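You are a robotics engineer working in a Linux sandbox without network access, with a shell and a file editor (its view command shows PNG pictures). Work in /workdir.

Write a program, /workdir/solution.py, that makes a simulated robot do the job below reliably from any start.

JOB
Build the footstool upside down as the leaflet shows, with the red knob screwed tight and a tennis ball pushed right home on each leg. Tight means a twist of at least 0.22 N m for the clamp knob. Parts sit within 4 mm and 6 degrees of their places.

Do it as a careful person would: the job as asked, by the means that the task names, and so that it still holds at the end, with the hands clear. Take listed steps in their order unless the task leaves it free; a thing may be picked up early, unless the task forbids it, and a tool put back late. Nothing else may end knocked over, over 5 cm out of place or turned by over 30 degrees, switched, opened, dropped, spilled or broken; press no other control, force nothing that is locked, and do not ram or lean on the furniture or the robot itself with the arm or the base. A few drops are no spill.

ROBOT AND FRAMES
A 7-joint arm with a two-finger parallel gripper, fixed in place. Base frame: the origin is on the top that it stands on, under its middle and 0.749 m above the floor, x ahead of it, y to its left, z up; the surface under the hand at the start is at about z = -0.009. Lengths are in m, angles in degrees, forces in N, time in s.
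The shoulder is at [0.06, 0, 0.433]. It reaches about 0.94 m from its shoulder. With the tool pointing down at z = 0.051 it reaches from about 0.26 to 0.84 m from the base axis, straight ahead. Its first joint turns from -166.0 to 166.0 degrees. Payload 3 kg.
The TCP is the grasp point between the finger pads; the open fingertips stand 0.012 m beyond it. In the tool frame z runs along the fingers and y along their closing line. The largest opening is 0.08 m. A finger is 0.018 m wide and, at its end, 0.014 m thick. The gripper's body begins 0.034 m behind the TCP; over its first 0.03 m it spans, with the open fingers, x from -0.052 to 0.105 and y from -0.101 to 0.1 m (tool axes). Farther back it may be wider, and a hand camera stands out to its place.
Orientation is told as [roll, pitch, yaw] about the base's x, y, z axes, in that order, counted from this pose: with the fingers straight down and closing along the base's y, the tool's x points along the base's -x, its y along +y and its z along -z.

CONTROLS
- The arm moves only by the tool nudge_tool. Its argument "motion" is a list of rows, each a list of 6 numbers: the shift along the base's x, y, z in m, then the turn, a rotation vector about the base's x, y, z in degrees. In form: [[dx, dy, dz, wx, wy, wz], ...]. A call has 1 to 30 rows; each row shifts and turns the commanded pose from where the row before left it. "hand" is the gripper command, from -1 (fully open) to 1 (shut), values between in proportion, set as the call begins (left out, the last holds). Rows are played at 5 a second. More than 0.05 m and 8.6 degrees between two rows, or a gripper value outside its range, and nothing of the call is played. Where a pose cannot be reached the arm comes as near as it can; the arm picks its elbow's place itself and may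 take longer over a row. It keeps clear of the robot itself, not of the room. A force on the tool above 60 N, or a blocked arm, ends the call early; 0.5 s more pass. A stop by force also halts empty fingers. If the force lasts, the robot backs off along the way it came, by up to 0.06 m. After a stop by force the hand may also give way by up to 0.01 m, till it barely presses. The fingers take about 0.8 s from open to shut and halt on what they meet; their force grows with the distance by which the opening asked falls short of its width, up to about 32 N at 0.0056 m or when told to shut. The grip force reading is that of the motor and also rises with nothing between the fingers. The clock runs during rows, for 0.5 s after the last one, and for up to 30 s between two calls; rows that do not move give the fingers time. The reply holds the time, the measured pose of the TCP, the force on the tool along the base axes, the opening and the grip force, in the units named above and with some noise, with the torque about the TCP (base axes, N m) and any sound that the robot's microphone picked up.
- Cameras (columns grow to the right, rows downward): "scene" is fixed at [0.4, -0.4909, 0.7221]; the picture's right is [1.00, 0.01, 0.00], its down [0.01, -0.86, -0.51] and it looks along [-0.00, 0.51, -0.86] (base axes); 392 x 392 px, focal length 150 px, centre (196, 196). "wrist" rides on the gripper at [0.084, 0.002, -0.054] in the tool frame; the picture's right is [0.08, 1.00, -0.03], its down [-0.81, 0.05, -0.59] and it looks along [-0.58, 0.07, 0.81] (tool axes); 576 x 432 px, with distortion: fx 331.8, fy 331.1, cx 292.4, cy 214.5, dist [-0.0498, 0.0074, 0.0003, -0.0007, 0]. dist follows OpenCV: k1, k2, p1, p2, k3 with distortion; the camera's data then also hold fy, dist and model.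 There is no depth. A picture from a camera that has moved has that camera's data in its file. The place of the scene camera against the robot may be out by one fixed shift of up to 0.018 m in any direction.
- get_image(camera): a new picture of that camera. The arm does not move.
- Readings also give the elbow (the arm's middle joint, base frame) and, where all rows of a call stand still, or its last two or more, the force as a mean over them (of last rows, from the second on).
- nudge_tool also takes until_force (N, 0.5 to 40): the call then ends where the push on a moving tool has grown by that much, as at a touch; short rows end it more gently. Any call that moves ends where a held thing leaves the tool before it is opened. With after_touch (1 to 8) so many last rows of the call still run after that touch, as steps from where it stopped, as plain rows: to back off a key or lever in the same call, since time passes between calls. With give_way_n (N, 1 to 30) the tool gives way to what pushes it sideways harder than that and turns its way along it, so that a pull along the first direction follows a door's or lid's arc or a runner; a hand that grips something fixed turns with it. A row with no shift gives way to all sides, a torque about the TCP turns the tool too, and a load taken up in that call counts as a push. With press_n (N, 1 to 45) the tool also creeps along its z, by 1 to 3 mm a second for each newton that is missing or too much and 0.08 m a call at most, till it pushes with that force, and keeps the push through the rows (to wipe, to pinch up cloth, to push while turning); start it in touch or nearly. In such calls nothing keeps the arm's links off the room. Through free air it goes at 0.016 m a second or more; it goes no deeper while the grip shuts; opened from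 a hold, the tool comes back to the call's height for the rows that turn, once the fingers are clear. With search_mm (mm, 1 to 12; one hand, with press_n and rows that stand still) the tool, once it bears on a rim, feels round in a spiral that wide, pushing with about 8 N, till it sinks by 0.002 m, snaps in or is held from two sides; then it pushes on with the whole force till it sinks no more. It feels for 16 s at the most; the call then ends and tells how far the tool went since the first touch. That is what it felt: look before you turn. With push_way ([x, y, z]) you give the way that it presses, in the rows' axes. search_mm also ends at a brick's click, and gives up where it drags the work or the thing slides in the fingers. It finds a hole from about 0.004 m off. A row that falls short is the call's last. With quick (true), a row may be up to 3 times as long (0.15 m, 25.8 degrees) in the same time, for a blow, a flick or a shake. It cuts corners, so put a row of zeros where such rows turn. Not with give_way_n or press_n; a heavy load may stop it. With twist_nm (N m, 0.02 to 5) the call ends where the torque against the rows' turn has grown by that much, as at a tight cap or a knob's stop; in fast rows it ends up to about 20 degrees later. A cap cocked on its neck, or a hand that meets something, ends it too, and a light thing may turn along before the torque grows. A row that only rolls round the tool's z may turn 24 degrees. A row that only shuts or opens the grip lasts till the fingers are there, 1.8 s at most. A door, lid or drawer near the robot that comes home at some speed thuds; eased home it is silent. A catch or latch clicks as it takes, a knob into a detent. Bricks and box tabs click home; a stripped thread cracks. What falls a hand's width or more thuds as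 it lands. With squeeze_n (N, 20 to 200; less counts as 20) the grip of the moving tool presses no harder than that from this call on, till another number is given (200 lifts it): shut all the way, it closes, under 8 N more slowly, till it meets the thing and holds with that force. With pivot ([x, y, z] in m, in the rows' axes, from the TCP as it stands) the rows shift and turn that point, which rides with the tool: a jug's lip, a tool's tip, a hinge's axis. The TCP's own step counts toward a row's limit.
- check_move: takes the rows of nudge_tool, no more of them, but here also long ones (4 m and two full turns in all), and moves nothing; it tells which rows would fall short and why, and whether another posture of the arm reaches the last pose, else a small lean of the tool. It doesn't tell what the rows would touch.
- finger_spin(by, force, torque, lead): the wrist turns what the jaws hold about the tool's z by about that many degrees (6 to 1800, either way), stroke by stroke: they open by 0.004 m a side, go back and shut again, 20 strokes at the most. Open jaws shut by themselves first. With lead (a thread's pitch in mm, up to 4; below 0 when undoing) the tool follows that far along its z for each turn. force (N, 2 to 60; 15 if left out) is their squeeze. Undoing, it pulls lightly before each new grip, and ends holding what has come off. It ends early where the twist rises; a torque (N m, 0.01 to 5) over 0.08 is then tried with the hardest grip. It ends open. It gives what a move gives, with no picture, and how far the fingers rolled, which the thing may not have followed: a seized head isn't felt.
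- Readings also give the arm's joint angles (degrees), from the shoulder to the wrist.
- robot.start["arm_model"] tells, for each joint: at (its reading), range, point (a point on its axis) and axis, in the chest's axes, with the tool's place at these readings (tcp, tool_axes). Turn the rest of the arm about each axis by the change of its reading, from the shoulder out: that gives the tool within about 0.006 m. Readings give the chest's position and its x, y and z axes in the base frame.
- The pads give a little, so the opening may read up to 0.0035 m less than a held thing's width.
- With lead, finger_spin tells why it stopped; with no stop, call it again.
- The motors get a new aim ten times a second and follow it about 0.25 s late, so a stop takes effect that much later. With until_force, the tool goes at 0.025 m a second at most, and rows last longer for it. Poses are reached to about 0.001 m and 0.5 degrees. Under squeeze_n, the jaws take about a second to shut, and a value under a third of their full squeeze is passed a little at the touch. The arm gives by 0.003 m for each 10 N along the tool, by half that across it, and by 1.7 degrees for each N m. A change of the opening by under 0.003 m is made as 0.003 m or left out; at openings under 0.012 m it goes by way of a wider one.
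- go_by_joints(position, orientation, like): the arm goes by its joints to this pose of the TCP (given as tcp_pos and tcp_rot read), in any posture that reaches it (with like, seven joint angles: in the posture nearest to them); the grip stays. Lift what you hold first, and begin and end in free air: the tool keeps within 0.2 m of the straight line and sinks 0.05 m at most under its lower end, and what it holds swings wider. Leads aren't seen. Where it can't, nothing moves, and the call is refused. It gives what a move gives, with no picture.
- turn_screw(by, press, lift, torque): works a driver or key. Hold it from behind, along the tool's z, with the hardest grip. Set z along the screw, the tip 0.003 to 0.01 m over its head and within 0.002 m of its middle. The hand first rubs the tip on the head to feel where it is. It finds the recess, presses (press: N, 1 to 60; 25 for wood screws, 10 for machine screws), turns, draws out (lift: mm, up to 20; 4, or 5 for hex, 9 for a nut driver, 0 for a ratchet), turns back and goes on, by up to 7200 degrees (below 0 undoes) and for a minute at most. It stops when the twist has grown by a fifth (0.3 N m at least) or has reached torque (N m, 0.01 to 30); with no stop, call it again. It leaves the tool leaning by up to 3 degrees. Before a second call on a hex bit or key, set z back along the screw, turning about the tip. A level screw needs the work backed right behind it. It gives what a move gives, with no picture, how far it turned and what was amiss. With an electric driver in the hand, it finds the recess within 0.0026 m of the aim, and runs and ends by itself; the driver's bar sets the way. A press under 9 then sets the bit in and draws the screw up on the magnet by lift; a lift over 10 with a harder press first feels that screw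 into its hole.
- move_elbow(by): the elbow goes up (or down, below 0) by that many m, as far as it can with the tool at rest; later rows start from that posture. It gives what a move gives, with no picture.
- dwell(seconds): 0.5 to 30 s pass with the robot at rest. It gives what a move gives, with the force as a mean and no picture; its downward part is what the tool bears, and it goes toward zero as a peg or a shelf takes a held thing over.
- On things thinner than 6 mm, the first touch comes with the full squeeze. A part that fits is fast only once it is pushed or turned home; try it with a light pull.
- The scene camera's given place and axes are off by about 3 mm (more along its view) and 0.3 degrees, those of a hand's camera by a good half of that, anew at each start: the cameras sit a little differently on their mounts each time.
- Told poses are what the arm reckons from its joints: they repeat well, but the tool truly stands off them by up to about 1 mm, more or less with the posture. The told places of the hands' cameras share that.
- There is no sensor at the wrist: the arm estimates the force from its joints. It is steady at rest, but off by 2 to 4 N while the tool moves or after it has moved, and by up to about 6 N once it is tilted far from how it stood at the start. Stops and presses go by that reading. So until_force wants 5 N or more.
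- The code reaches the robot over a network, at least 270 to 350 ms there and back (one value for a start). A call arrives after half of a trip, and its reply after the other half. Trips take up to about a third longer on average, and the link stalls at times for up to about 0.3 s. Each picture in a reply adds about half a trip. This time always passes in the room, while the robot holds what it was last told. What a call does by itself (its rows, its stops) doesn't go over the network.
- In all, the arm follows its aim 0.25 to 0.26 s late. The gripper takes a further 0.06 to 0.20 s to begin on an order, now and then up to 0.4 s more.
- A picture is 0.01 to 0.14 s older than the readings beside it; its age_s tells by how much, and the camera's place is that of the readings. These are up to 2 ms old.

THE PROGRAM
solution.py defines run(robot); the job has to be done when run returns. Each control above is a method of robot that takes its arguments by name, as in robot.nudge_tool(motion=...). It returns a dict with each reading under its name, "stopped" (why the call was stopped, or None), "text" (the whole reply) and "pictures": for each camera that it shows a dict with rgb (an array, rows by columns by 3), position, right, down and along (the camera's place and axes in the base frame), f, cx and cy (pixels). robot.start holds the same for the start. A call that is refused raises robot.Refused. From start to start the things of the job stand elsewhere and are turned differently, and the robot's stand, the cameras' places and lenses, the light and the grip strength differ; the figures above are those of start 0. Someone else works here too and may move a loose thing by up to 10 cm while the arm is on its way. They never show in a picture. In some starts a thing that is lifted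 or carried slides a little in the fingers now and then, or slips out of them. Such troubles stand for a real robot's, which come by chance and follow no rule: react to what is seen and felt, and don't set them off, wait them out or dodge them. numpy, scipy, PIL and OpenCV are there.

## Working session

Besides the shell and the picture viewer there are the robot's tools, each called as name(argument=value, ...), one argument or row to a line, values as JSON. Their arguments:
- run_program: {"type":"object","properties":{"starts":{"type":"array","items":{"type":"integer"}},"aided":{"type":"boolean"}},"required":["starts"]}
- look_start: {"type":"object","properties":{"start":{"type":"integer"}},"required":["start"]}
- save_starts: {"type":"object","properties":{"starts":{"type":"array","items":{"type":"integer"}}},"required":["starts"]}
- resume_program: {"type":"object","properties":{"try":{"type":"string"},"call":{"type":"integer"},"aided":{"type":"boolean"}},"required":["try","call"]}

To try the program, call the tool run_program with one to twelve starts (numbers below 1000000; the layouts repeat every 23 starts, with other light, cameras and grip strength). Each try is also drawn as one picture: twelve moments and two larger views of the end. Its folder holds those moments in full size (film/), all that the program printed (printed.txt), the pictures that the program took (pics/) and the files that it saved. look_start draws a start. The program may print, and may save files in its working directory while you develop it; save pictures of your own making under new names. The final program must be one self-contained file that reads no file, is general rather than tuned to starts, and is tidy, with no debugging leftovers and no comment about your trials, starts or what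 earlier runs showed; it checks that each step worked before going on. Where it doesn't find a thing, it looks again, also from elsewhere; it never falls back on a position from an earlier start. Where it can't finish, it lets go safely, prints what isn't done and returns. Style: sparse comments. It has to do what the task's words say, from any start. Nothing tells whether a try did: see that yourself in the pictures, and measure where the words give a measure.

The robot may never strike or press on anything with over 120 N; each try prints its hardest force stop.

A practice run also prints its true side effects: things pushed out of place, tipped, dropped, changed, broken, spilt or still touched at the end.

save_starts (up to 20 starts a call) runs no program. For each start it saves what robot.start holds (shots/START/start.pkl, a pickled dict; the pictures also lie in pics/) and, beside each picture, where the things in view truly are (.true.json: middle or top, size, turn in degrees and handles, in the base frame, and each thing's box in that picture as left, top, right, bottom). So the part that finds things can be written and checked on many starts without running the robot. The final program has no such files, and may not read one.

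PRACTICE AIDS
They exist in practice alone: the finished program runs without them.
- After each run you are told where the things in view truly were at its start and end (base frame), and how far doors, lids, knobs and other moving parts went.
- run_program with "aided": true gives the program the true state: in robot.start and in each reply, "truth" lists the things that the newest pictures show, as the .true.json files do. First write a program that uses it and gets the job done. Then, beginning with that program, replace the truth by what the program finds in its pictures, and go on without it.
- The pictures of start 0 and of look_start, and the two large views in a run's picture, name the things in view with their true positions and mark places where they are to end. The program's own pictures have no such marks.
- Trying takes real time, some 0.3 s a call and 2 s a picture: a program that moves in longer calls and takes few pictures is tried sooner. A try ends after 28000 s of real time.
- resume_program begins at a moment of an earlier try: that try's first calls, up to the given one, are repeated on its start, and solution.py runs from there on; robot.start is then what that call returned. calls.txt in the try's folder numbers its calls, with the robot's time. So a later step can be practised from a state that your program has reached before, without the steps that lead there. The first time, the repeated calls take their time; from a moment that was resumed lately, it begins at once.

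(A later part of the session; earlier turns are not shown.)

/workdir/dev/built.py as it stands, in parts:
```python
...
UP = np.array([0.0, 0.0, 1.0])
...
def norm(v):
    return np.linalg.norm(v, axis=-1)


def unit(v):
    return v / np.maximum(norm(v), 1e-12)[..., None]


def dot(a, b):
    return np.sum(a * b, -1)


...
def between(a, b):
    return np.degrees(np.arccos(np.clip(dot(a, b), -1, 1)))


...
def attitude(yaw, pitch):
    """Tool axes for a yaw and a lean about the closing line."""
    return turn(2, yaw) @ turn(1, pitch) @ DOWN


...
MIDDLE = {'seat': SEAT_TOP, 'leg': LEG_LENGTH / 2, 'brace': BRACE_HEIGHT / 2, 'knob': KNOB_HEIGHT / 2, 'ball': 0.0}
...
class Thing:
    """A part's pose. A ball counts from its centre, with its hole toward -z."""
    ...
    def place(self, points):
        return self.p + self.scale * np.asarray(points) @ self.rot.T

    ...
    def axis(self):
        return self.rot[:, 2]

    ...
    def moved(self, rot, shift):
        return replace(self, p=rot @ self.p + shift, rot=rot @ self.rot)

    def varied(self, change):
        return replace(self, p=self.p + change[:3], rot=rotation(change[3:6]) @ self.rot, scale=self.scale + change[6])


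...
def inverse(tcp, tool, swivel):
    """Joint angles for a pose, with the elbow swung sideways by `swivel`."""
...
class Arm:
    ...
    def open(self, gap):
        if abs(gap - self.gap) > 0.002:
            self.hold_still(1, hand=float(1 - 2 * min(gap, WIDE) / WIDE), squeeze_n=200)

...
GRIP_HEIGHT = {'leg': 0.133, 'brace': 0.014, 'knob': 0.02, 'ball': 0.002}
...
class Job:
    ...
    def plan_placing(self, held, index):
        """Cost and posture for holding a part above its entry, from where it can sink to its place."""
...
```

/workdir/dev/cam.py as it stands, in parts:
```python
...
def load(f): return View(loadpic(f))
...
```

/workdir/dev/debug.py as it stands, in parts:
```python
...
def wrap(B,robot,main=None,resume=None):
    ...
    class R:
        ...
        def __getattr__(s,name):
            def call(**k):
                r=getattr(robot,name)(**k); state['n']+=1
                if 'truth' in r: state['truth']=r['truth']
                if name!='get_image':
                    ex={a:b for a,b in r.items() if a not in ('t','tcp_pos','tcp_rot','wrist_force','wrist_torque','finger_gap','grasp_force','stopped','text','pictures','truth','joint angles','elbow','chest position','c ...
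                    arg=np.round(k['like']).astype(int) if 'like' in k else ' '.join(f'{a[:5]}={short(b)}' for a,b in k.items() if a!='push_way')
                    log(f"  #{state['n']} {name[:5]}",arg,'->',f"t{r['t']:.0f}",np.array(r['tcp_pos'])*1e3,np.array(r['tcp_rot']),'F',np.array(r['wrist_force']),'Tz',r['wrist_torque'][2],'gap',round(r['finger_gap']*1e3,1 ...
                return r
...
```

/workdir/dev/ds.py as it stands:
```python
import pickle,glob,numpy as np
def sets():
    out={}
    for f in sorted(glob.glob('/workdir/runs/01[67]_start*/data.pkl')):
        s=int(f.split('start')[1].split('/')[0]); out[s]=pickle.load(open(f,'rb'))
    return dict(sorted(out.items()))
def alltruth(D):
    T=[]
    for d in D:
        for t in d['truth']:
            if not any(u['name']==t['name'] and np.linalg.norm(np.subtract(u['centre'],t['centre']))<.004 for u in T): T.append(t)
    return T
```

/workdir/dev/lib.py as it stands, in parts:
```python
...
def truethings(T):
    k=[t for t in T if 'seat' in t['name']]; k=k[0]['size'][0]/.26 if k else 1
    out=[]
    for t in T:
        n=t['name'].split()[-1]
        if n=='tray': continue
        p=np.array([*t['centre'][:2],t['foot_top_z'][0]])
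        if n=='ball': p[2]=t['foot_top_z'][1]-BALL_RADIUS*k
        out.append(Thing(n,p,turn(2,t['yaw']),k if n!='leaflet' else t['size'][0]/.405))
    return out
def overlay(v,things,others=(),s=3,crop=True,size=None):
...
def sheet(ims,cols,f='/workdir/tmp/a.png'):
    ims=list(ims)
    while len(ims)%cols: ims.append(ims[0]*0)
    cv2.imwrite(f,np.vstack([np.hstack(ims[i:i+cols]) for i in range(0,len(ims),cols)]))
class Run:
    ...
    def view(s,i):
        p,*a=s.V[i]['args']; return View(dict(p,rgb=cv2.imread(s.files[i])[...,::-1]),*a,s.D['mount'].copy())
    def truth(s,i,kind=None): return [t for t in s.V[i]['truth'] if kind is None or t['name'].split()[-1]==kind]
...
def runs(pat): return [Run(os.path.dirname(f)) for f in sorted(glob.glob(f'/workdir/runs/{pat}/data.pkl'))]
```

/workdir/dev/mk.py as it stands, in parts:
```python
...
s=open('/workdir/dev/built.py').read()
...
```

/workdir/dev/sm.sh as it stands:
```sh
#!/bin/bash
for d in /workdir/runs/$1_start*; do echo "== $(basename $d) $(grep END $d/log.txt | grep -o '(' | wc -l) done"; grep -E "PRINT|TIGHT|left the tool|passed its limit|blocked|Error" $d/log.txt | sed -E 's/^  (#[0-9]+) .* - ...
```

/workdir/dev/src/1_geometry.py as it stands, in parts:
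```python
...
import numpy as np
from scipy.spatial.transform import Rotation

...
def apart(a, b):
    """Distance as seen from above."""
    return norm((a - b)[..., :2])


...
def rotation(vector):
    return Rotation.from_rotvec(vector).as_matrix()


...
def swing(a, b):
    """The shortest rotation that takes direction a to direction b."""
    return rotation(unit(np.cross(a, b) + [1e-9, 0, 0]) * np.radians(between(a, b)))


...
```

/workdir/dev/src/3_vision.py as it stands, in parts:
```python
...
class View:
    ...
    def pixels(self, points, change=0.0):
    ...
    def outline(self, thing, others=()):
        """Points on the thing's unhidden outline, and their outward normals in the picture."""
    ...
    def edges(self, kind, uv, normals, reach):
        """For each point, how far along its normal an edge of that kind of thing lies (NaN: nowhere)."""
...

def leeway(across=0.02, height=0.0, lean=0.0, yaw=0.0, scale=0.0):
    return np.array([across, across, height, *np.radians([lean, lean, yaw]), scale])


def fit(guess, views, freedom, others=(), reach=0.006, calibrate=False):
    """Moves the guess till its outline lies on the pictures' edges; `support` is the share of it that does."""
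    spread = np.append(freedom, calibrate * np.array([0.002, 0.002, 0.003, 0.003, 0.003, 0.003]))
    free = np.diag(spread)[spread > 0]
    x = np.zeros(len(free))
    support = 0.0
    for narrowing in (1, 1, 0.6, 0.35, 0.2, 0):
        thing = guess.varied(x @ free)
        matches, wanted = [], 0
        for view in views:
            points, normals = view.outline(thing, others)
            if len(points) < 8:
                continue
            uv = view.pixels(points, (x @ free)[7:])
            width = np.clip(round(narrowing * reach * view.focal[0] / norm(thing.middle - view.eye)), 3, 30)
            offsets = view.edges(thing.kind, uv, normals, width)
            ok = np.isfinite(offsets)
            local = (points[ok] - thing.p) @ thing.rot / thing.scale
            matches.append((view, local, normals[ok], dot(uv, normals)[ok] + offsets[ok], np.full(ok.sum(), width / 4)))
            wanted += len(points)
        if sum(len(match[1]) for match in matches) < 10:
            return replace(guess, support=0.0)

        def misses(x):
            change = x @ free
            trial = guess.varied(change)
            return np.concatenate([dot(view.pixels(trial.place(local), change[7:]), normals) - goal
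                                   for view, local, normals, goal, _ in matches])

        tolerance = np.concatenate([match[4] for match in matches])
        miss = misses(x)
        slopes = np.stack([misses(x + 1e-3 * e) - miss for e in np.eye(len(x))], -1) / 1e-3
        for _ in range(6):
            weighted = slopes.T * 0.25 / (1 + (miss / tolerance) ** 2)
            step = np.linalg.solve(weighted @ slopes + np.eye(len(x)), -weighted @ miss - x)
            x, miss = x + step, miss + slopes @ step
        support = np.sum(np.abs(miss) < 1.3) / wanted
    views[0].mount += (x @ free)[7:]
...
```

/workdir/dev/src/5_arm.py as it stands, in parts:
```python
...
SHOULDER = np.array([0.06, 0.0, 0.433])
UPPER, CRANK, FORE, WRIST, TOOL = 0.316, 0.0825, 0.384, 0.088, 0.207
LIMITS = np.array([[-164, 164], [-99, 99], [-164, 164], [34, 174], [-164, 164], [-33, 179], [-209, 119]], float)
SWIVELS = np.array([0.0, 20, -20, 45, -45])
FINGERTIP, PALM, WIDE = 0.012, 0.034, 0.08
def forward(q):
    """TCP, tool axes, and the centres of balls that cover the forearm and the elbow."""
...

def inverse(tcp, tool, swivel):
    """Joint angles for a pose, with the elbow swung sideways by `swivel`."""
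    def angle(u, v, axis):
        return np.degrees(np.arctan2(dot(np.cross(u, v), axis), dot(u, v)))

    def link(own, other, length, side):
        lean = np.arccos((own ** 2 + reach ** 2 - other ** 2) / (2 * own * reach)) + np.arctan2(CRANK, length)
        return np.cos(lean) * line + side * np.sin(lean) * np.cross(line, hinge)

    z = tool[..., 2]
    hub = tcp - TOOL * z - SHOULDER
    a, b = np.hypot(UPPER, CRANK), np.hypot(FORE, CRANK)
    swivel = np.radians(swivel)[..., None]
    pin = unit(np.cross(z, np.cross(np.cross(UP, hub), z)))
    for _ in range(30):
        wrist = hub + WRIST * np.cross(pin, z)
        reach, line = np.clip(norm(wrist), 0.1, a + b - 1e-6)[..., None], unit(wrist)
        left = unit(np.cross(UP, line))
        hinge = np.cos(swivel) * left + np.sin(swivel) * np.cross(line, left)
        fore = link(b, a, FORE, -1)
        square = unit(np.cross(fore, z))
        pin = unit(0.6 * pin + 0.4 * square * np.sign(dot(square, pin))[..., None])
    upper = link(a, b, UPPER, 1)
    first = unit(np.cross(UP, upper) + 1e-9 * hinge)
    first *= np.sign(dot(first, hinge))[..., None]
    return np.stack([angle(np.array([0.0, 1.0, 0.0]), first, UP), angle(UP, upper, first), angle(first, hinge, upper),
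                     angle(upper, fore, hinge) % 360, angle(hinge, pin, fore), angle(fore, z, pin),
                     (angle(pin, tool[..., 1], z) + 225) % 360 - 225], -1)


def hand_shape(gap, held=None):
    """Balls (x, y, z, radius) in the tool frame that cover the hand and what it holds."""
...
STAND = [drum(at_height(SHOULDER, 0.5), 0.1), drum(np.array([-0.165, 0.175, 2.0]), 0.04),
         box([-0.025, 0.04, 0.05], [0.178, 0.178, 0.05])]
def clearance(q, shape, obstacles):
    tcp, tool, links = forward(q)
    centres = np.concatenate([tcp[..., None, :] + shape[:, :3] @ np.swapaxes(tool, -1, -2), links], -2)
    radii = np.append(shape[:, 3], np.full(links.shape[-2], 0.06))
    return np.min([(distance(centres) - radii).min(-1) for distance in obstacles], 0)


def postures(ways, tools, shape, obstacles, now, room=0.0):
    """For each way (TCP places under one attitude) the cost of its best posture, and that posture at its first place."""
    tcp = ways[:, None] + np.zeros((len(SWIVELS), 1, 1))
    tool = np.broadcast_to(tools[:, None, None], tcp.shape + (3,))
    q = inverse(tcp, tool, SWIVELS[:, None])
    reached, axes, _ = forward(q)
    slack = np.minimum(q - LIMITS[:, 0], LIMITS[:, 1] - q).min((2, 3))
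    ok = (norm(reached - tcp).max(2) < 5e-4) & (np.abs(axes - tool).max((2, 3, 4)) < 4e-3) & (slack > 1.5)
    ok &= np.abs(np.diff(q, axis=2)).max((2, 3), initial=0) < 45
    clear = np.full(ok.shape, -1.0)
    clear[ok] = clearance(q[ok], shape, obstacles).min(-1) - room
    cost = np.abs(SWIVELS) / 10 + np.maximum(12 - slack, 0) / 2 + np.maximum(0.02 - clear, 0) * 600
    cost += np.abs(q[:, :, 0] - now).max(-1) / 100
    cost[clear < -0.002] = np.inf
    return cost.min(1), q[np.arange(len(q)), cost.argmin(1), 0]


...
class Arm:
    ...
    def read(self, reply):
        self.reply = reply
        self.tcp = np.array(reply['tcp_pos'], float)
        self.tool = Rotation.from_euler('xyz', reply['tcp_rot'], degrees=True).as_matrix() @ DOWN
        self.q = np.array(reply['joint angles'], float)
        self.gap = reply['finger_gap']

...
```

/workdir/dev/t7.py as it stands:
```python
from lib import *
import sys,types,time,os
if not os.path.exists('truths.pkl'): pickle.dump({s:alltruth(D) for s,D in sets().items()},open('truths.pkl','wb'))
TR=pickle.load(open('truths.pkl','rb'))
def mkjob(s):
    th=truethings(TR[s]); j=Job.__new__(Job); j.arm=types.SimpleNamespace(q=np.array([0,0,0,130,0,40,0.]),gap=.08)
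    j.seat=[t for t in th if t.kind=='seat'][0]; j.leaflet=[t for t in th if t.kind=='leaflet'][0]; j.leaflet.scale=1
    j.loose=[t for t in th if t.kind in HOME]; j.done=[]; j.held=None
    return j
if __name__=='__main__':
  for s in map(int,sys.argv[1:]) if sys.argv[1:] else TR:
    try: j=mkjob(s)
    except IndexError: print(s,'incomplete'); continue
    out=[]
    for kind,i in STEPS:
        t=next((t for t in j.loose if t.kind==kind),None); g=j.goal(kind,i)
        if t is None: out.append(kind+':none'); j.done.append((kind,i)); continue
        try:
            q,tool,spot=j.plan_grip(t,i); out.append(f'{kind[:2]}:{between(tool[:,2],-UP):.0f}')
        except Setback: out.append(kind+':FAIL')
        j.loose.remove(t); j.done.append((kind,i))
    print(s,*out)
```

```bash
cd /workdir/dev; ./sm.sh 024
```

```text
== 024_start0 1 done
PRINT leg: the seat was not where it had been
PRINT leg: the seat was not where it had been
PRINT leg: the seat was not where it had been
PRINT leg: the seat was not where it had been
== 024_start1 10 done
TIGHT False 0.0
TIGHT False -0.04
TIGHT False -0.05
PRINT knob: the knob does not get tight
PRINT ball: the hand cannot get above the work
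== 024_start14 3 done
PRINT leg: the leg did not go in
PRINT leg: the leg did not go in
PRINT leg: the leg did not go in
PRINT leg: the leg did not go in
== 024_start2 10 done
PRINT knob: the seat was not where it had been
== 024_start21 9 done
TIGHT True 0.71
PRINT ball: the ball cannot be gripped where it is
PRINT ball: the seat was not where it had been
PRINT ball: the seat was not where it had been
PRINT ball: the seat was not where it had been
== 024_start3 10 done
TIGHT True 0.57
== 024_start5 10 done
TIGHT False 0.06
TIGHT True 0.38
== 024_start6 1 done
PRINT leg: the leg did not go in
PRINT leg: the leg did not go in
PRINT leg: the leg did not go in
PRINT leg: the leg did not go in
== 024_start8 0 done
PRINT leg: the seat was not where it had been
PRINT leg: the seat was not where it had been
PRINT leg: the seat was not where it had been
PRINT leg: the seat was not where it had been
== 024_start9 1 done
PRINT leg: the seat was not where it had been
PRINT leg: the seat was not where it had been
PRINT leg: the seat was not where it had been
PRINT leg: the seat was not where it had been
```

```bash
cd /workdir/dev; cat > kn.py <<'E'
from lib import *
import sys,re
for name in sys.argv[1:]:
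    r=Run(name); print('==',name,'k',round(r.k,3)); tz=[]
    for l in open(r.dir+'/log.txt'):
        if 'finge by' in l: print('spin',l.split('->')[1].split('F [')[0].strip(),l.split('gap')[1].strip()[5:].replace('the twist at the wrist rose to the torque ask','STOP').replace("'fingers rolled': ",'')[:130])
        if 'press=8' in l: tz.append(float(l.split('Tz ')[1].split()[0])); gap=l.split('gap ')[1].strip(); z=l.split('->')[1].split(']')[0].split()[-1]
        elif tz and 'hand=' in l: op=float(l.split('Tz ')[1].split()[0])
        elif tz and 'view' in l:
            i=int(l.split()[-1]); k=r.truth(i,'knob'); s=r.truth(i,'brace')
            print(' stroke',l.split()[0],round(np.mean(tz[2:])-op,2),'sd',round(np.std(tz),2),gap,z,k and (k[0]['yaw'],k[0]['foot_top_z'][0]),s and (s[0]['yaw'],s[0]['foot_top_z'][1])); tz=[]
E
python3 kn.py 024_start1 024_start5 024_start2 | cut -c1-170
```

```text
== 024_start1 k 1.037
spin t417 [313.8 119.6 148. ] [  0.   -0.4 -14.5]  {540.0, 'strokes': 4}
spin t462 [313.2 119.8 148.4] [ -0.1   0.3 -15.6]  {540.0, 'strokes': 5}
spin t508 [313.1 119.5 148.3] [ -0.7  -0.1 -16.3]  {540.0, 'strokes': 5}
spin t549 [313.7 119.5 149.7] [ 0.4 -0.1 47.4] STOP {335.0, 'strokes': 5}
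 stroke #210 0.01 sd 0.06 0.0  {'out of reach, approached as far as the arm can': "row 1 (row 1: the arm would meet the robot's body; short by 0.0 m and 2.0 degrees)"} 18
 stroke #223 0.0 sd 0.01 0.0  {'out of reach, approached as far as the arm can': "row 1 (row 1: the arm would meet the robot's body; short by 0.0 m and 2.0 degrees)"} 182
 stroke #236 0.0 sd 0.0 0.0  {'out of reach, approached as far as the arm can': "row 1 (row 1: the arm would meet the robot's body; short by 0.0 m and 2.0 degrees)"} 182.
 stroke #249 0.0 sd 0.0 0.0  {'out of reach, approached as far as the arm can': "row 1 (row 1: the arm would meet the robot's body; short by 0.0 m and 2.0 degrees)"} 182.
 stroke #262 0.0 sd 0.0 0.0  {'out of reach, approached as far as the arm can': "row 1 (row 1: the arm would meet the robot's body; short by 0.0 m and 2.0 degrees)"} 182.
 stroke #275 0.0 sd 0.0 0.0  {'out of reach, approached as far as the arm can': "row 1 (row 1: the arm would meet the robot's body; short by 0.0 m and 2.0 degrees)"} 182.
 stroke #288 0.0 sd 0.0 0.0  {'out of reach, approached as far as the arm can': "row 1 (row 1: the arm would meet the robot's body; short by 0.0 m and 2.0 degrees)"} 181.
spin t667 [313.4 119.2 181.4] [-0.1  0.2 73.8] he jaws are shut, and hold nothing {0.0, 'strokes': 0}
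 stroke #309 -0.02 sd 0.1 0.0  {'out of reach, approached as far as the arm can': "row 1 (row 1: the arm would meet the robot's body; short by 0.0 m and 2.0 degrees)"} 18
 stroke #322 0.01 sd 0.0 0.0  {'out of reach, approached as far as the arm can': "row 1 (row 1: the arm would meet the robot's body; short by 0.0 m and 2.0 degrees)"} 182
 stroke #335 0.0 sd 0.0 0.0  {'out of reach, approached as far as the arm can': "row 1 (row 1: the arm would meet the robot's body; short by 0.0 m and 2.0 degrees)"} 182.
 stroke #348 0.0 sd 0.0 0.0  {'out of reach, approached as far as the arm can': "row 1 (row 1: the arm would meet the robot's body; short by 0.0 m and 2.0 degrees)"} 182.
 stroke #361 0.0 sd 0.0 0.0  {'out of reach, approached as far as the arm can': "row 1 (row 1: the arm would meet the robot's body; short by 0.0 m and 2.0 degrees)"} 182.
 stroke #374 0.0 sd 0.0 0.0  {'out of reach, approached as far as the arm can': "row 1 (row 1: the arm would meet the robot's body; short by 0.0 m and 2.0 degrees)"} 182.
 stroke #387 -0.04 sd 0.0 0.0  {'out of reach, approached as far as the arm can': "row 1 (row 1: the arm would meet the robot's body; short by 0.0 m and 2.0 degrees)"} 18
spin t785 [313.3 119.6 182.1] [ 0.1  0.  74.7] he jaws are shut, and hold nothing {0.0, 'strokes': 0}
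 stroke #408 0.08 sd 0.09 0.0  {'out of reach, approached as far as the arm can': "row 1 (row 1: the arm would meet the robot's body; short by 0.0 m and 2.0 degrees)"} 17
 stroke #421 -0.01 sd 0.01 0.0  {'out of reach, approached as far as the arm can': "row 1 (row 1: the arm would meet the robot's body; short by 0.0 m and 2.0 degrees)"} 1
 stroke #434 0.0 sd 0.0 0.0  {'out of reach, approached as far as the arm can': "row 1 (row 1: the arm would meet the robot's body; short by 0.0 m and 2.0 degrees)"} 178.
 stroke #447 0.0 sd 0.0 0.0  {'out of reach, approached as far as the arm can': "row 1 (row 1: the arm would meet the robot's body; short by 0.0 m and 2.0 degrees)"} 178.
 stroke #460 -0.0 sd 0.01 0.0  {'out of reach, approached as far as the arm can': "row 1 (row 1: the arm would meet the robot's body; short by 0.0 m and 2.0 degrees)"} 17
 stroke #473 -0.01 sd 0.0 0.0  {'out of reach, approached as far as the arm can': "row 1 (row 1: the arm would meet the robot's body; short by 0.0 m and 2.0 degrees)"} 17
 stroke #486 -0.05 sd 0.0 0.0  {'out of reach, approached as far as the arm can': "row 1 (row 1: the arm would meet the robot's body; short by 0.0 m and 2.0 degrees)"} 17
== 024_start5 k 1.037
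spin t398 [306.2 279.1 147.4] [ -0.1   0.1 -32.5]  {540.0, 'strokes': 4}
spin t441 [306.2 279.2 147.3] [ -0.1   0.3 -32.6]  {540.0, 'strokes': 4}
spin t507 [305.7 278.4 146.6] [ 0.2  0.9 26.1] STOP {417.0, 'strokes': 8}
 stroke #204 -0.04 sd 0.02 32.9 141.8 (-36.0, 0.125) (-115.0, 0.122)
 stroke #217 -0.06 sd 0.08 32.2 141.4 (-51.0, 0.125) (-115.0, 0.122)
 stroke #230 0.02 sd 0.03 32.9 141.6 (-67.0, 0.125) (-115.0, 0.122)
 stroke #243 -0.03 sd 0.06 32.2 141.5 (-81.0, 0.125) (-115.0, 0.122)
 stroke #256 0.02 sd 0.03 32.9 141.3 (-97.0, 0.125) (-115.0, 0.122)
 stroke #269 -0.06 sd 0.03 32.3 141.9 (-112.0, 0.125) (-115.0, 0.122)
 stroke #282 0.06 sd 0.02 32.9 141.3 (-128.0, 0.125) (-115.0, 0.122)
spin t660 [306.3 278.1 148. ] [  0.7   0.5 -33.1]  {540.0, 'strokes': 4}
spin t700 [306.1 278.3 147. ] [ -0.4   0.1 -24.4] STOP {382.0, 'strokes': 4}
 stroke #302 0.38 sd 0.06 32.1 142.2 (-19.0, 0.122) (-115.0, 0.122)
== 024_start2 k 1.033
spin t396 [ 319.1 -114.4  146.2] [ -0.1  -0.1 -67.5]  {540.0, 'strokes': 4}
spin t442 [ 318.3 -112.8  149.4] [  0.1  -0.6 -68.2]  {540.0, 'strokes': 5}
spin t487 [ 315.9 -108.9  146.1] [  0.4  -0.6 -68.7]  {540.0, 'strokes': 5}
spin t532 [ 312.3 -110.4  147.4] [  0.5  -0.6 -69.3]  {540.0, 'strokes': 5}
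spin t574 [ 317.5 -104.7  146.7] [  0.1   0.  -99.3] STOP {412.0, 'strokes': 5}
```

```bash
cd /workdir/dev; sed -i "s/,ex or '')/,str(list(ex.values()))[:110] if ex else '')/" debug.py; grep -E "^  #19[4-9] " ../runs/024_start1/log.txt | cut -c1-300; grep -h "out of reach" ../runs/024_start{0,2,3,5,6,8,9,14,21}/log.txt | sed -E 's/F \[.*gap//; s/out of reach, approached as far as the arm can//' | cut -c1-250 | head -8; grep -B9 -m1 "finge by" ../runs/024_start2/log.txt | cut -c1-200;  grep -A8 -m1 "finge by" ../runs/024_start2/log.txt | grep nudge | cut -c1-200; python3 -c "
from lib import *
print(inverse(np.array([.3135,.1195,.182]),attitude(80,0),np.array(0.)),inverse(np.array([.3135,.1195,.14]),attitude(80,0),np.array(0.)))
print(pickle.load(open('../shots/0/start.pkl','rb'))['arm_model']['range'])"
```

```text
  #194 view 59
  #195 go_by [ 23 -21   4 175  10   0 -29] -> t553 [401.7 157.8 301.9] [-10.8 -23.5  49.7] F [ 0.3 -0.4  2.7] Tz 0.11 gap 50.2  
  #196 go_by [ 25  -9   0 146   0  43 -55] -> t555 [459.5 188.5 324.9] [-0.1 -0.1 80.5] F [-0.6 -0.5  1.9] Tz 0.09 gap 50.2  
  #197 go_by [ 25 -13   0 177   0  16 -55] -> t558 [312.9 119.7 204.6] [-0.2  0.2 80.2] F [ 0.7 -0.8  2.3] Tz 0.21 gap 50.2  
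  #198 nudge motio=4x[ -0.   -0.  -62.2  -0.   -0.    0. ] -> t559 [313.2 119.7 187.9] [-0.1  0.2 80.2] F [-0.5  1.5  0.8] Tz 0.37 gap 50.2  {'out of reach, approached as far as the arm can': "row 2 (row 2: the arm would meet the robot's body; short by 0.015 m and 0.0 degrees)"}
  #199 nudge motio=3x[  0.3  -0.  -45.6   0.2   0.1   0.2] -> t560 [313.2 119.7 188. ] [-0.2  0.2 80.2] F [-0.5  1.5  0.9] Tz 0.36 gap 50.2  {'out of reach, approached as far as the arm can': "row 1 (row 1: the arm would meet the robot's body; short by 0.015 m and 0.0 degrees)"}
 SEAT seat [ 319.7 -114.8   -3.6] s1.00 err [-0.3  0.2  0.6] tool [-0.4  0.2 -0.5] tilt 0.0/0 yaw 21.8/-158.0
  #175 nudge motio=2x[ -0.5   0.  -22.7   0.    0.   -0. ] -> t357 [ 320.6 -115.5  162.6] [  0.1 -10.  113.4] F [-0.9  1.9  1.8] Tz 0.2 gap 32.3  
  #176 view 58
 HELD knob [ 320.2 -114.6  141.3] s0.97 err [0.2 0.4 0.6] tool [-0.4 -0.3 -0.6] tilt 0.1/0 yaw 51.7/15.0 rel [ 2.8  0.  21.2]
 SEAT seat [ 319.8 -114.7   -3.6] s1.00 err [-0.2  0.3  0.6] tool [-0.4  0.  -0.5] tilt 0.0/0 yaw 21.8/-158.0
  #177 nudge motio=8x[  0.    0.  -17.7   0.    0.    0. ] until=8 -> t360 [ 319.9 -115.5  150.9] [  0.  -10.  113.4] F [-2.4 -0.3  1.9] Tz 0.25 gap 32.3 row 7:  
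 LETGO knob [ 319.5 -114.6  129.6] s0.97 err [0.5 0.4 0.9] tool [-0.3 -0.6 -0.9] tilt 0.0/0 yaw 51.7/15.0
  #178 nudge motio=1x[0. 0. 0. 0. 0. 0.] hand=-0.25 squee=200 -> t361 [ 320.  -115.5  150.9] [  0.1 -10.  113.5] F [-1.   0.4  0.8] Tz 0.25 gap 50.3  
  #179 nudge motio=2x[-0.1  0.8 -2.7 -9.2 -4.   0.1] -> t363 [ 319.8 -115.   147.9] [  0.   -0.2 113.4] F [-1.3  0.9  0.7] Tz 0.29 gap 50.3  
  #180 finge by=540 force=20 torqu=0.2 lead=0.1 -> t396 [ 319.1 -114.4  146.2] [ -0.1  -0.1 -67.5] F [-0.2  2.1 -0.2] Tz 0.13 gap 51.0  {'fingers rolled': 540.0, 'strokes': 4}
  #181 nudge motio=1x[ 0.7 -0.3  2.   0.1 -0.1  0. ] -> t397 [ 320.1 -114.8  147.6] [ -0.1  -0.1 -67.4] F [ 0.5  2.3 -0.8] Tz -0.02 gap 51.0  
  #183 nudge motio=1x[ 1.5 -1.9 -1.2  0.5  0.3  0. ] -> t443 [ 319.8 -114.9  148.1] [  0.1   0.2 -68.2] F [-0.4  2.2 -0.4] Tz 0.16 gap 50.8  
  #185 nudge motio=1x[ 3.9 -5.8  2.1  0.4  0.6 -0. ] -> t488 [ 320.3 -114.8  148.6] [  0.   -0.2 -68.7] F [0.2 1.2 0. ] Tz 0.11 gap 50.8  
  #187 nudge motio=1x[ 7.5 -4.3  0.8  0.4  0.7 -0. ] -> t533 [ 319.6 -114.5  148.1] [ -0.2   0.1 -69.3] F [-0.6  1.3 -0.5] Tz -0.03 gap 50.5  
[ 25.24  -5.61  -0.   176.69  -0.     8.92 -54.76] [ 25.24   8.12   0.   174.34  -0.    -2.46 -54.76]
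[[-164.0, 164.0], [-99.0, 99.0], [-164.0, 164.0], [6.0, 174.0], [-164.0, 164.0], [-33.0, 179.0], [-209.0, 119.0]]
```

```bash
cd /workdir/dev; python3 - <<'E'
s=open('src/5_arm.py').read()
a=s.index("def inverse("); b=s.index("    upper = link(a, b, UPPER, 1)")
s=s[:a]+'''def inverse(tcp, tool, twist):
    """Joint angles for a pose, and how far the elbow swings out, with the wrist set `twist` round the tool's axis."""
    def angle(u, v, axis):
        return np.degrees(np.arctan2(dot(np.cross(u, v), axis), dot(u, v)))

    def lean(own, other, length):
        return np.arccos((own ** 2 + reach ** 2 - other ** 2) / (2 * own * reach)) + np.arctan2(CRANK, length)

    z = tool[..., 2]
    hub = tcp - TOOL * z - SHOULDER
    a, b = np.hypot(UPPER, CRANK), np.hypot(FORE, CRANK)
    twist = np.radians(twist)[..., None]
    pin = unit(np.cross(z, np.cross(np.cross(UP, hub), z)))
    pin = np.cos(twist) * pin + np.sin(twist) * np.cross(z, pin)
    wrist = hub + WRIST * np.cross(pin, z)
    reach, line = np.clip(norm(wrist), 0.1, a + b - 1e-6)[..., None], unit(wrist)
    left = unit(np.cross(UP, line))
    over = np.cross(line, left)
    leans = lean(a, b, UPPER), -lean(b, a, FORE)
    u, v, w = (dot(pin, axis)[..., None] for axis in (over, left, line))
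    swivel = np.arctan2(u, v) + np.arcsin(np.clip(w / np.tan(leans[1]) / np.hypot(u, v), -1, 1))
    hinge = np.cos(swivel) * left + np.sin(swivel) * over
    upper, fore = (np.cos(x) * line + np.sin(x) * np.cross(line, hinge) for x in leans)
'''+s[b+len("    upper = link(a, b, UPPER, 1)\n"):]
s=s.replace("% 360 - 225], -1)\n","% 360 - 225], -1), np.degrees(swivel[..., 0])\n")
s=s.replace("SWIVELS = np.array([0.0, 20, -20, 45, -45])","TWISTS = np.array([0, *np.outer([8, 18, 30, 45, 60, 75, 90, 105], [1, -1]).ravel()])")
s=s.replace("len(SWIVELS)","len(TWISTS)").replace("q = inverse(tcp, tool, SWIVELS[:, None])","q, swivel = inverse(tcp, tool, TWISTS[:, None])\n    swivel = np.abs(swivel).max(2)")
s=s.replace("initial=0) < 45\n","initial=0) < 45\n    ok &= swivel < 50\n").replace("np.abs(SWIVELS) / 10","swivel / 10 + np.abs(TWISTS) / 100")
open('src/5_arm.py','w').write(s)
s=open('t7.py').read()
s=s.replace("{between(tool[:,2],-UP):.0f}')","{between(tool[:,2],-UP):.0f}/{j.plan_placing(t.moved(tool.T,-t.place(spot)@tool),i)[1][4]:.0f}')")
open('t7.py','w').write(s)
E
python3 -c "
from lib import *
for r in (.28,.2):
 for tw in (0,30,45,60,75,90,105):
  p=np.array([.06+r,0,.145]); q,s=inverse(p,attitude(80,0),np.array(tw)); print(r,tw,q.round(),s.round(),norm(forward(q)[0]-p).round(5),clearance(q,hand_shape(.05),STAND).round(3))
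"; time python3 t7.py
```

```text
0.28 0 [  0.   6.   0. 175.   0.  -1. -80.] 0.0 0.0 0.032
0.28 30 [  15.    8.   -3.  172.   42.    1. -110.] -0.0 0.0 0.047
0.28 45 [  41.   10.  -24.  169.   62.    4. -125.] -4.0 0.0 0.057
0.28 60 [  95.   35.  -69.  165.   90.   33. -140.] -35.0 0.00226 0.076
0.28 75 [ -26.   16.   42.  162.   90.  -11. -155.] 11.0 0.01943 0.086
0.28 90 [ -62.   51.   71.  158.   90.  -47. -170.] 50.0 0.00087 0.075
0.28 105 [ -79.  113.   75.  154.   66. -104. -185.] 113.0 0.0 0.075
0.2 0 [  0.   3.   0. 187.   0. -10. -80.] 0.0 0.0 -0.048
0.2 30 [ -50.    9.   65.  184.   45.  -11. -110.] 9.0 0.0 -0.029
0.2 45 [ -50.   13.   68.  181.   63.  -13. -125.] 14.0 0.0 -0.009
0.2 60 [ -54.   21.   71.  178.   77.  -21. -140.] 22.0 0.0 -0.005
0.2 75 [ -68.   54.   73.  174.   78.  -52. -155.] 57.0 0.0 -0.005
0.2 90 [ -81.   95.   68.  170.   67.  -91. -170.] 100.0 0.0 -0.005
0.2 105 [ -93.  121.   62.  167.   56. -114. -185.] 127.0 0.0 -0.005Traceback (most recent call last):
  File "/workdir/dev/t7.py", line 19, in <module>
    q,tool,spot=j.plan_grip(t,i); out.append(f'{kind[:2]}:{between(tool[:,2],-UP):.0f}/{j.plan_placing(t.moved(tool.T,-t.place(spot)@tool),i)[1][4]:.0f}')
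                ~~~~~~~~~~~^^^^^
  File "/workdir/dev/built.py", line 900, in plan_grip
    cost += np.abs(pitches) / 2 + sum(8 * (tools[:, :, 1] @ y) ** 2 for p, y in self.misses if apart(p, thing.middle) < 0.01)
                                                                                ^^^^^^^^^^^
AttributeError: 'Job' object has no attribute 'misses'

real	0m1.429s
user	0m1.432s
sys	0m0.182s
```

```bash
cd /workdir/dev; sed -i 's/j.held=None/j.held=None; j.misses=[]; j.pegs=[]/' t7.py; python3 t7.py; for s in 0 1 2 3 5 6 8 9 14 21; do echo -n "$s: "; grep HELD ../runs/024_start$s/log.txt | python3 -c "
import sys,re,numpy as np
last=None
for l in sys.stdin:
    m=re.search(r'HELD (\w+) .* s([\d.]+) err .* tool \[(.*?)\] tilt ([\d.]+)/(\d+)',l)
    if not m: continue
    e=np.array(m[3].split(),float)
    if np.linalg.norm(e)>2.6 or abs(float(m[4])-int(m[5]))>1.5:
        d=f'{m[1]} {e.round().astype(int).tolist()} {float(m[4]):.0f}/{m[5]};'
        if last is None or np.abs(last-e).max()>1: print(d,end=' ')
        last=e
print()"; done; python3 -c "
from lib import *
ims=[]
for s in (0,8,21,6,14,9):
    r=Run(f'024_start{s}'); L=open(r.dir+'/log.txt').read().split('PRINT')[1 if s==21 else 0].split('HELD')[-2]; i=int(L.split('view')[-1].split()[0]); v=r.view(i); print(s,i,end='; ')
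    h=Thing(**r.V[i]['held']).moved(v.tool,v.tcp); ims.append(overlay(v,[h,r.seat],s=1,crop=False,size=(432,324)))
sheet(ims,3)"
```

```text
0 le:10/0 le:0/0 le:0/-0 le:30/1 br:10/-12 kn:10/66 ba:10/-0 ba:0/0 ba:0/-0 ba:30/15
2 le:10/-0 le:0/0 le:10/0 le:40/-0 br:10/28 kn:10/27 ba:10/0 ba:0/0 ba:10/0 ba:30/10
3 le:0/-0 le:0/0 le:0/0 le:0/-0 br:10/-11 kn:0/0 ba:0/-0 ba:0/-0 ba:0/0 ba:0/-0
5 le:0/0 le:0/0 le:0/0 le:10/0 br:0/-0 kn:0/0 ba:0/0 ba:0/-0 ba:0/0 ba:10/-0
6 le:0/0 le:20/1 le:0/-0 le:10/0 br:0/0 kn:20/-6 ba:0/-0 ba:0/0 ba:10/-0 ba:0/-0
8 le:10/0 le:50/-1 le:0/0 le:50/-28 br:0/0 kn:30/17 ba:10/-13 ba:0/-0 ba:0/0 ba:0/0
9 le:10/-0 le:0/0 le:10/-0 le:40/17 br:10/28 kn:10/27 ba:10/-0 ba:0/0 ba:10/-0 ba:40/17
12 le:0/-0 le:0/-0 le:0/0 le:0/-0 br:0/0 kn:0/0 ba:0/0 ba:0/-0 ba:10/-0 ba:0/-0
14 le:10/-0 le:0/-0 le:10/0 le:40/16 br:10/28 kn:10/68 ba:10/-0 ba:0/0 ba:10/-0 ba:30/44
16 le:0/0 le:0/0 le:0/0 le:0/0 br:10/-11 kn:0/-0 ba:0/0 ba:0/0 ba:30/15 ba:20/9
17 le:0/0 le:0/0 le:0/-0 le:0/0 br:10/-11 kn:0/-0 ba:0/0 ba:0/-0 ba:20/9 ba:10/-0
19 le:20/1 le:0/0 le:0/-0 le:0/0 br:10/-1 kn:0/-0 ba:10/0 ba:0/-0 ba:0/0 ba:0/-0
21 le:0/-0 le:0/0 le:0/-0 le:0/0 br:0/-0 kn:0/-0 ba:0/0 ba:0/0 ba:40/49 ba:30/3
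0: 
1: leg [1, 0, 0] 0/2; 
2: leg [2, 0, 0] 2/0; leg [-1, 0, -3] 0/1; 
3: 
5: 
6: leg [1, 1, 2] 2/0; 
8: 
9: 
14: leg [2, 0, -1] 2/0; leg [-2, 0, -2] 2/0; 
21: brace [-1, 1, 2] 0/0; brace [1, 1, 3] 0/0; knob [2, 0, 2] 0/0; ball [0, 2, 2] 0/0; ball [1, -2, 2] 0/0; 
0 29; 8 22; 21 96; 6 30; 14 44; 9 29; 
```

View /workdir/tmp/a.png

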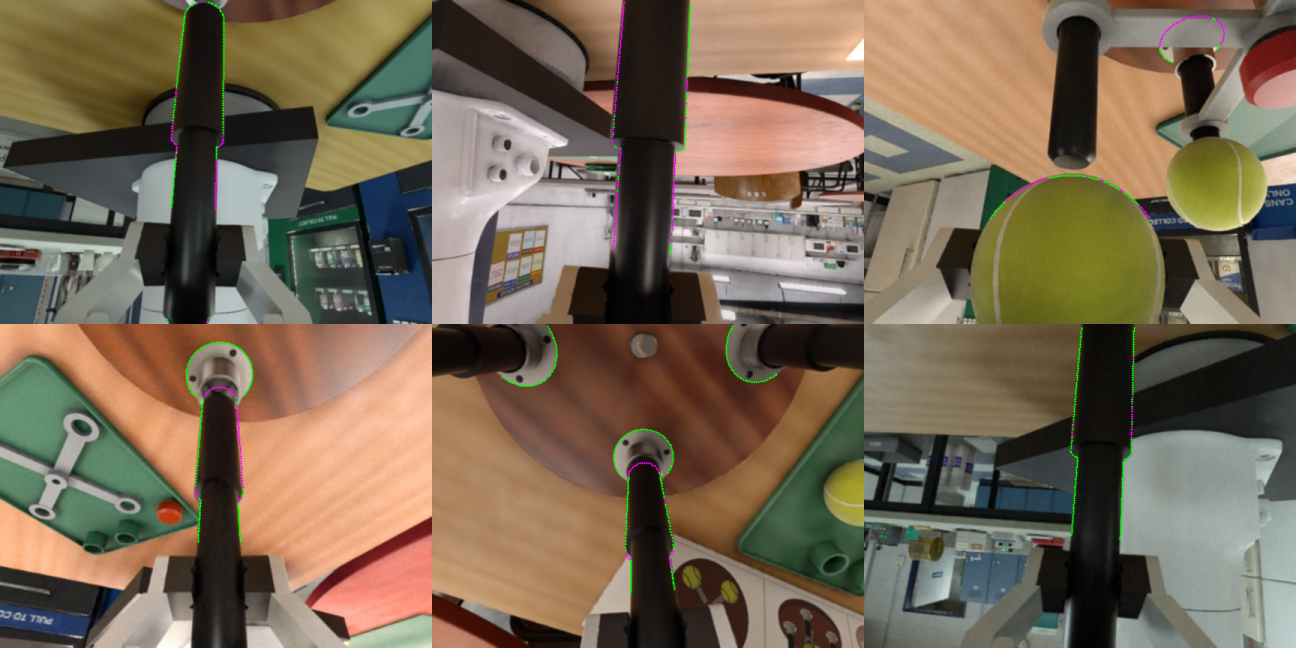

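```bash
cd /workdir/dev
python3 - <<'E'
s=open('src/3_vision.py').read()
a=s.index("def leeway(")
s=s[:a]+'''def leeway(across=0.02, height=0.0, lean=0.0, yaw=0.0, scale=0.0):
    """Rows of likely changes to a thing: shift, turn and scale."""
    return np.diag([across, across, height, *np.radians([lean, lean, yaw]), scale])


def fit(guess, views, freedom, others=(), reach=0.006, calibrate=False):
    """Moves the guess till its outline lies on the pictures' edges; `support` is the share of it that does."""
    mount, swell = slice(7, 13), 13  # blur makes an outline look a little wider or narrower all round
    free = block_diag(freedom, calibrate * np.diag([0.002, 0.002, 0.003, 0.003, 0.003, 0.003]), 0.5)
    free = free[free.any(1)]
    x = np.zeros(len(free))
    support = 0.0
    for narrowing in (1, 1, 0.6, 0.35, 0.2, 0):
        thing = guess.varied(x @ free)
        matches, wanted = [], 0
        for view in views:
            points, normals = view.outline(thing, others)
            if len(points) < 8:
                continue
            uv = view.pixels(points, (x @ free)[mount])
            width = np.clip(round(narrowing * reach * view.focal[0] / norm(thing.middle - view.eye)), 3, 60)
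            offsets = view.edges(thing.kind, uv, normals, width)
            ok = np.isfinite(offsets)
            local = (points[ok] - thing.p) @ thing.rot / thing.scale
            matches.append((view, local, normals[ok], dot(uv, normals)[ok] + offsets[ok], np.full(ok.sum(), width / 4)))
            wanted += len(points)
        if sum(len(match[1]) for match in matches) < 10:
            return replace(guess, support=0.0)

        def misses(x):
            change = x @ free
            trial = guess.varied(change)
            return np.concatenate([dot(view.pixels(trial.place(local), change[mount]), normals) + change[swell] - goal
                                   for view, local, normals, goal, _ in matches])

'''+s[s.index("        tolerance = np.concatenate"):].replace("(x @ free)[7:]","(x @ free)[mount]")
open('src/3_vision.py','w').write(s)
s=open('src/1_geometry.py').read()
s=s.replace("from scipy.spatial","from scipy.linalg import block_diag\nfrom scipy.spatial")
open('src/1_geometry.py','w').write(s)
E
cat > t10.py <<'E'
from lib import *
import sys
rng=np.random.default_rng(0)
def square(h):
    g=h.place(UP*GRIP_HEIGHT[h.kind]); R=swing(h.axis,unit(h.axis*[1,0,1])); return h.moved(R,g*[1,0,1]-R@g)
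def sliding(thing,view):
    x,y,z=view.tool.T; a=thing.axis
    rows=[[*.0015*np.cross(y,a),0,0,0,0],[*.001*y,0,0,0,0],[*.004*a,0,0,0,0]]
    for w in (y*.07*(thing.kind!='ball'),np.cross(y,a)*.01,a*.03*(thing.kind=='brace')): rows.append([*np.cross(w,thing.p-view.tcp),*w,0])
    return np.array(rows)
res={}
for r in runs('02[04]*'):
    for i,V in enumerate(r.V):
        if not V['held'] or i%2: continue
        v=r.view(i); h=square(Thing(**V['held'])).moved(v.tool,v.tcp); T=r.truth(i,h.kind)
        if not T or v.tool[2,0]<-.25: continue
        t=min(T,key=lambda t:norm(t['centre']-h.middle))
        if t['tilt']>0 or (h.kind=='leg' and h.p[2]-r.seat.p[2]<.07 and apart(h.p,r.seat.p)<.1): continue
        foot=np.array(t['centre'])-UP*(MIDDLE[h.kind]*r.k+.0013*(h.kind=='ball')); ex=unit(np.cross(v.tool[:,1],UP))
        for name,dz,dr in (('none',0,0),('z',-.007,0),('r+',0,5),('r-',0,-5),('zr',-.005,rng.choice([-4,4]))):
            R=rotation(v.tool[:,1]*np.radians(dr)); g=h.moved(R,v.tcp-R@v.tcp-dz*UP)
            f=fit(g,[v],sliding(g,v),reach=.02)
            res.setdefault((h.kind,name),[]).append([(g.p-foot)@ex*1e3,(f.p-foot)@ex*1e3,(f.p-foot)[2]*1e3,f.tilt,f.support,f.support-fit(g,[v],sliding(g,v)/8,reach=.002).support])
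for k,a in sorted(res.items()):
    a=np.array(a); print(k,len(a),'x0',np.percentile(abs(a[:,0]),[50,100]).round(1),'x',np.percentile(abs(a[:,1]),[50,90,100]).round(1),'z',np.percentile(abs(a[:,2]),[50,100]).round(1),'tilt',np.percentile(a[:,3],[50,100]).round(1),'sup',np.percentile(a[:,4],[0,50]),'gain',np.percentile(a[:,5],[0,50,100]))
E
time python3 t10.py
```

```text
('ball', 'none') 29 x0 [0.4 1.3] x [1.1 2.  2.7] z [1.8 7.2] tilt [0.2 0.5] sup [0.05 0.88] gain [-0.85  0.1   0.39]
('ball', 'r+') 29 x0 [0.4 1.6] x [0.9 1.9 2.4] z [1.6 7.2] tilt [5.  5.3] sup [0.04 0.86] gain [-0.83  0.1   0.39]
('ball', 'r-') 29 x0 [0.4 1.2] x [1.4 2.2 2.7] z [2.  8.2] tilt [5.  5.3] sup [0.06 0.85] gain [-0.86  0.07  0.38]
('ball', 'z') 29 x0 [0.4 1.3] x [0.8 1.6 2.5] z [ 1.8 10.5] tilt [0.2 0.5] sup [0.07 0.88] gain [-0.13  0.51  0.99]
('ball', 'zr') 29 x0 [0.3 1.2] x [0.9 1.8 2.6] z [1.6 6.9] tilt [4.  4.3] sup [0.04 0.88] gain [-0.11  0.45  0.96]
('brace', 'none') 6 x0 [0.5 1.6] x [0.6 2.2 3.4] z [0.2 3.5] tilt [1.2 2. ] sup [0.   0.06] gain [-0.74 -0.56 -0.26]
('brace', 'r+') 6 x0 [1.8 2.7] x [1.2 2.4 3. ] z [0.6 2.2] tilt [3.1 5. ] sup [0.   0.04] gain [-0.51 -0.22 -0.05]
('brace', 'r-') 6 x0 [0.7 1.5] x [0.6 1.6 2.3] z [0.7 3.1] tilt [2.4 5.1] sup [0.   0.06] gain [-0.2  -0.14 -0.02]
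('brace', 'z') 6 x0 [0.5 1.6] x [1.9 5.  6.2] z [4.5 9.5] tilt [ 2.5 15.8] sup [0.   0.04] gain [-0.05  0.02  0.08]
('brace', 'zr') 6 x0 [0.7 2.5] x [0.9 6.1 7.3] z [2.1 6.2] tilt [0.9 4.1] sup [0.   0.05] gain [-0.16 -0.02  0.03]
('knob', 'none') 14 x0 [0.6 1.7] x [1.  1.5 1.9] z [0.5 1.1] tilt [0.4 2.6] sup [0.61 0.99] gain [-0.19  0.06  0.6 ]
('knob', 'r+') 14 x0 [2.  3.5] x [1.1 2.  2.4] z [0.5 0.9] tilt [0.9 5. ] sup [0.29 0.96] gain [-0.2   0.28  0.57]
('knob', 'r-') 14 x0 [1.4 2.4] x [1.  2.3 2.4] z [0.4 1.4] tilt [1.5 6.4] sup [0.61 0.99] gain [-0.07  0.14  0.69]
('knob', 'z') 14 x0 [0.6 1.7] x [0.6 1.7 2.3] z [0.7 1.1] tilt [0.5 3.2] sup [0.61 0.98] gain [0.61 0.98 1.  ]
('knob', 'zr') 14 x0 [1.8 3.2] x [1.4 2.3 2.9] z [0.7 1.2] tilt [1.  5.4] sup [0.58 0.98] gain [0.58 0.98 1.  ]
('leg', 'none') 29 x0 [0.9 4.6] x [14.4 16.7 18.7] z [1.6 8.6] tilt [6.4 8.5] sup [0.38 0.58] gain [-0.51 -0.25  0.52]
('leg', 'r+') 29 x0 [12.3 14.6] x [15.3 17.6 20.7] z [3.5 6.8] tilt [6.7 9.2] sup [0.32 0.53] gain [-0.14  0.09  0.73]
('leg', 'r-') 29 x0 [11.5 16.2] x [12.6 14.9 16.6] z [1.7 6.1] tilt [5.1 6.9] sup [0.39 0.59] gain [-0.31  0.13  0.75]
('leg', 'z') 29 x0 [0.9 4.6] x [15.7 17.8 21. ] z [5.3 7.6] tilt [ 7.3 10. ] sup [0.3  0.52] gain [-0.5  -0.1   0.64]
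('leg', 'zr') 29 x0 [ 9.4 10.9] x [15.  17.8 21.3] z [3.8 7.3] tilt [6.9 9.1] sup [0.42 0.57] gain [-0.26  0.09  0.69]
real	0m34.095s
user	0m34.019s
sys	0m0.317s
```

```bash
cd /workdir/dev; cat > t11.py <<'E'
from lib import *
W={0:[],1:[]};ims=[];F=[]
hs=np.arange(.004,.125,.002)
for r in runs('02[04]*'):
    for i,V in enumerate(r.V):
        if not V['held'] or V['held']['kind']!='leg': continue
        v=r.view(i); h=Thing(**V['held']).moved(v.tool,v.tcp); T=r.truth(i,'leg')
        if not T: continue
        t=min(T,key=lambda t:norm(t['centre']-h.middle))
        if t['tilt']>0 or h.tilt>.5 or (h.p[2]-r.seat.p[2]<.07 and apart(h.p,r.seat.p)<.1): continue
        side=unit(np.cross(h.axis,h.p-v.eye)); rr=np.arange(-.02,.02,.0001)
        H=np.arange(-.045,.14,.0004); P=h.place(np.outer(H,UP))[:,None]+rr[:,None]*side*r.k
        im=cv2.remap(v.rgb,v.pixels(P).astype('f4'),None,cv2.INTER_CUBIC)
        if len(ims)<14 and i%2: 
            o=np.clip((np.clip(im,0,255)/255)**.6*255,0,255)[:,::4,::-1].astype('u1').copy()
            for z in (0,.082): o[np.argmin(abs(H-z)),:8]=(0,0,255)
            ims.append(o)
        g=norm(np.diff(cv2.GaussianBlur(im,(0,0),2),axis=1)); w=(rr[270+g[:,270:345].argmax(1)]-rr[55+g[:,55:130].argmax(1)])/2
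        d=norm(np.cross(h.axis,h.p-v.eye)); W[int(v.tool[2,0]<-.25)].append(np.interp(hs,H,w*d/np.hypot(w,d)))
for k in W: print(len(W[k]),{round(a*1e3):round(b*1e3,1).item() for a,b in zip(hs,np.median(W[k],0)) if round(a*1e3)%8==0 or .074<a<.09})
print([(round(r.k,3),r.truth(5,'leg')[:1] and r.truth(5,'leg')[0]['size']) for r in runs('024*')][:5])
sheet(ims[:11],11)
E
python3 t11.py
```

```text
47 {8: 11.7, 16: 11.7, 24: 11.7, 32: 11.8, 40: 11.8, 48: 11.8, 56: 11.9, 64: 11.9, 72: 11.8, 74: 11.8, 76: 11.8, 78: 11.9, 80: 11.9, 82: 11.7, 84: 11.2, 86: 10.5, 88: 9.5, 96: 9.0, 104: 9.1, 112: 9.1, 120: 9.4}
10 {8: 11.2, 16: 11.4, 24: 12.1, 32: 11.9, 40: 11.8, 48: 12.0, 56: 12.0, 64: 11.9, 72: 11.9, 74: 12.0, 76: 12.0, 78: 12.0, 80: 12.0, 82: 11.9, 84: 8.9, 86: 9.0, 88: 9.0, 96: 9.1, 104: 9.0, 112: 9.0, 120: 9.0}
[(np.float64(0.98), [0.024, 0.024, 0.15]), (np.float64(1.037), [0.025, 0.025, 0.16]), (np.float64(1.001), [0.024, 0.024, 0.153]), (np.float64(1.033), [0.025, 0.025, 0.159]), (np.float64(1.014), [0.024, 0.024, 0.156])]
```

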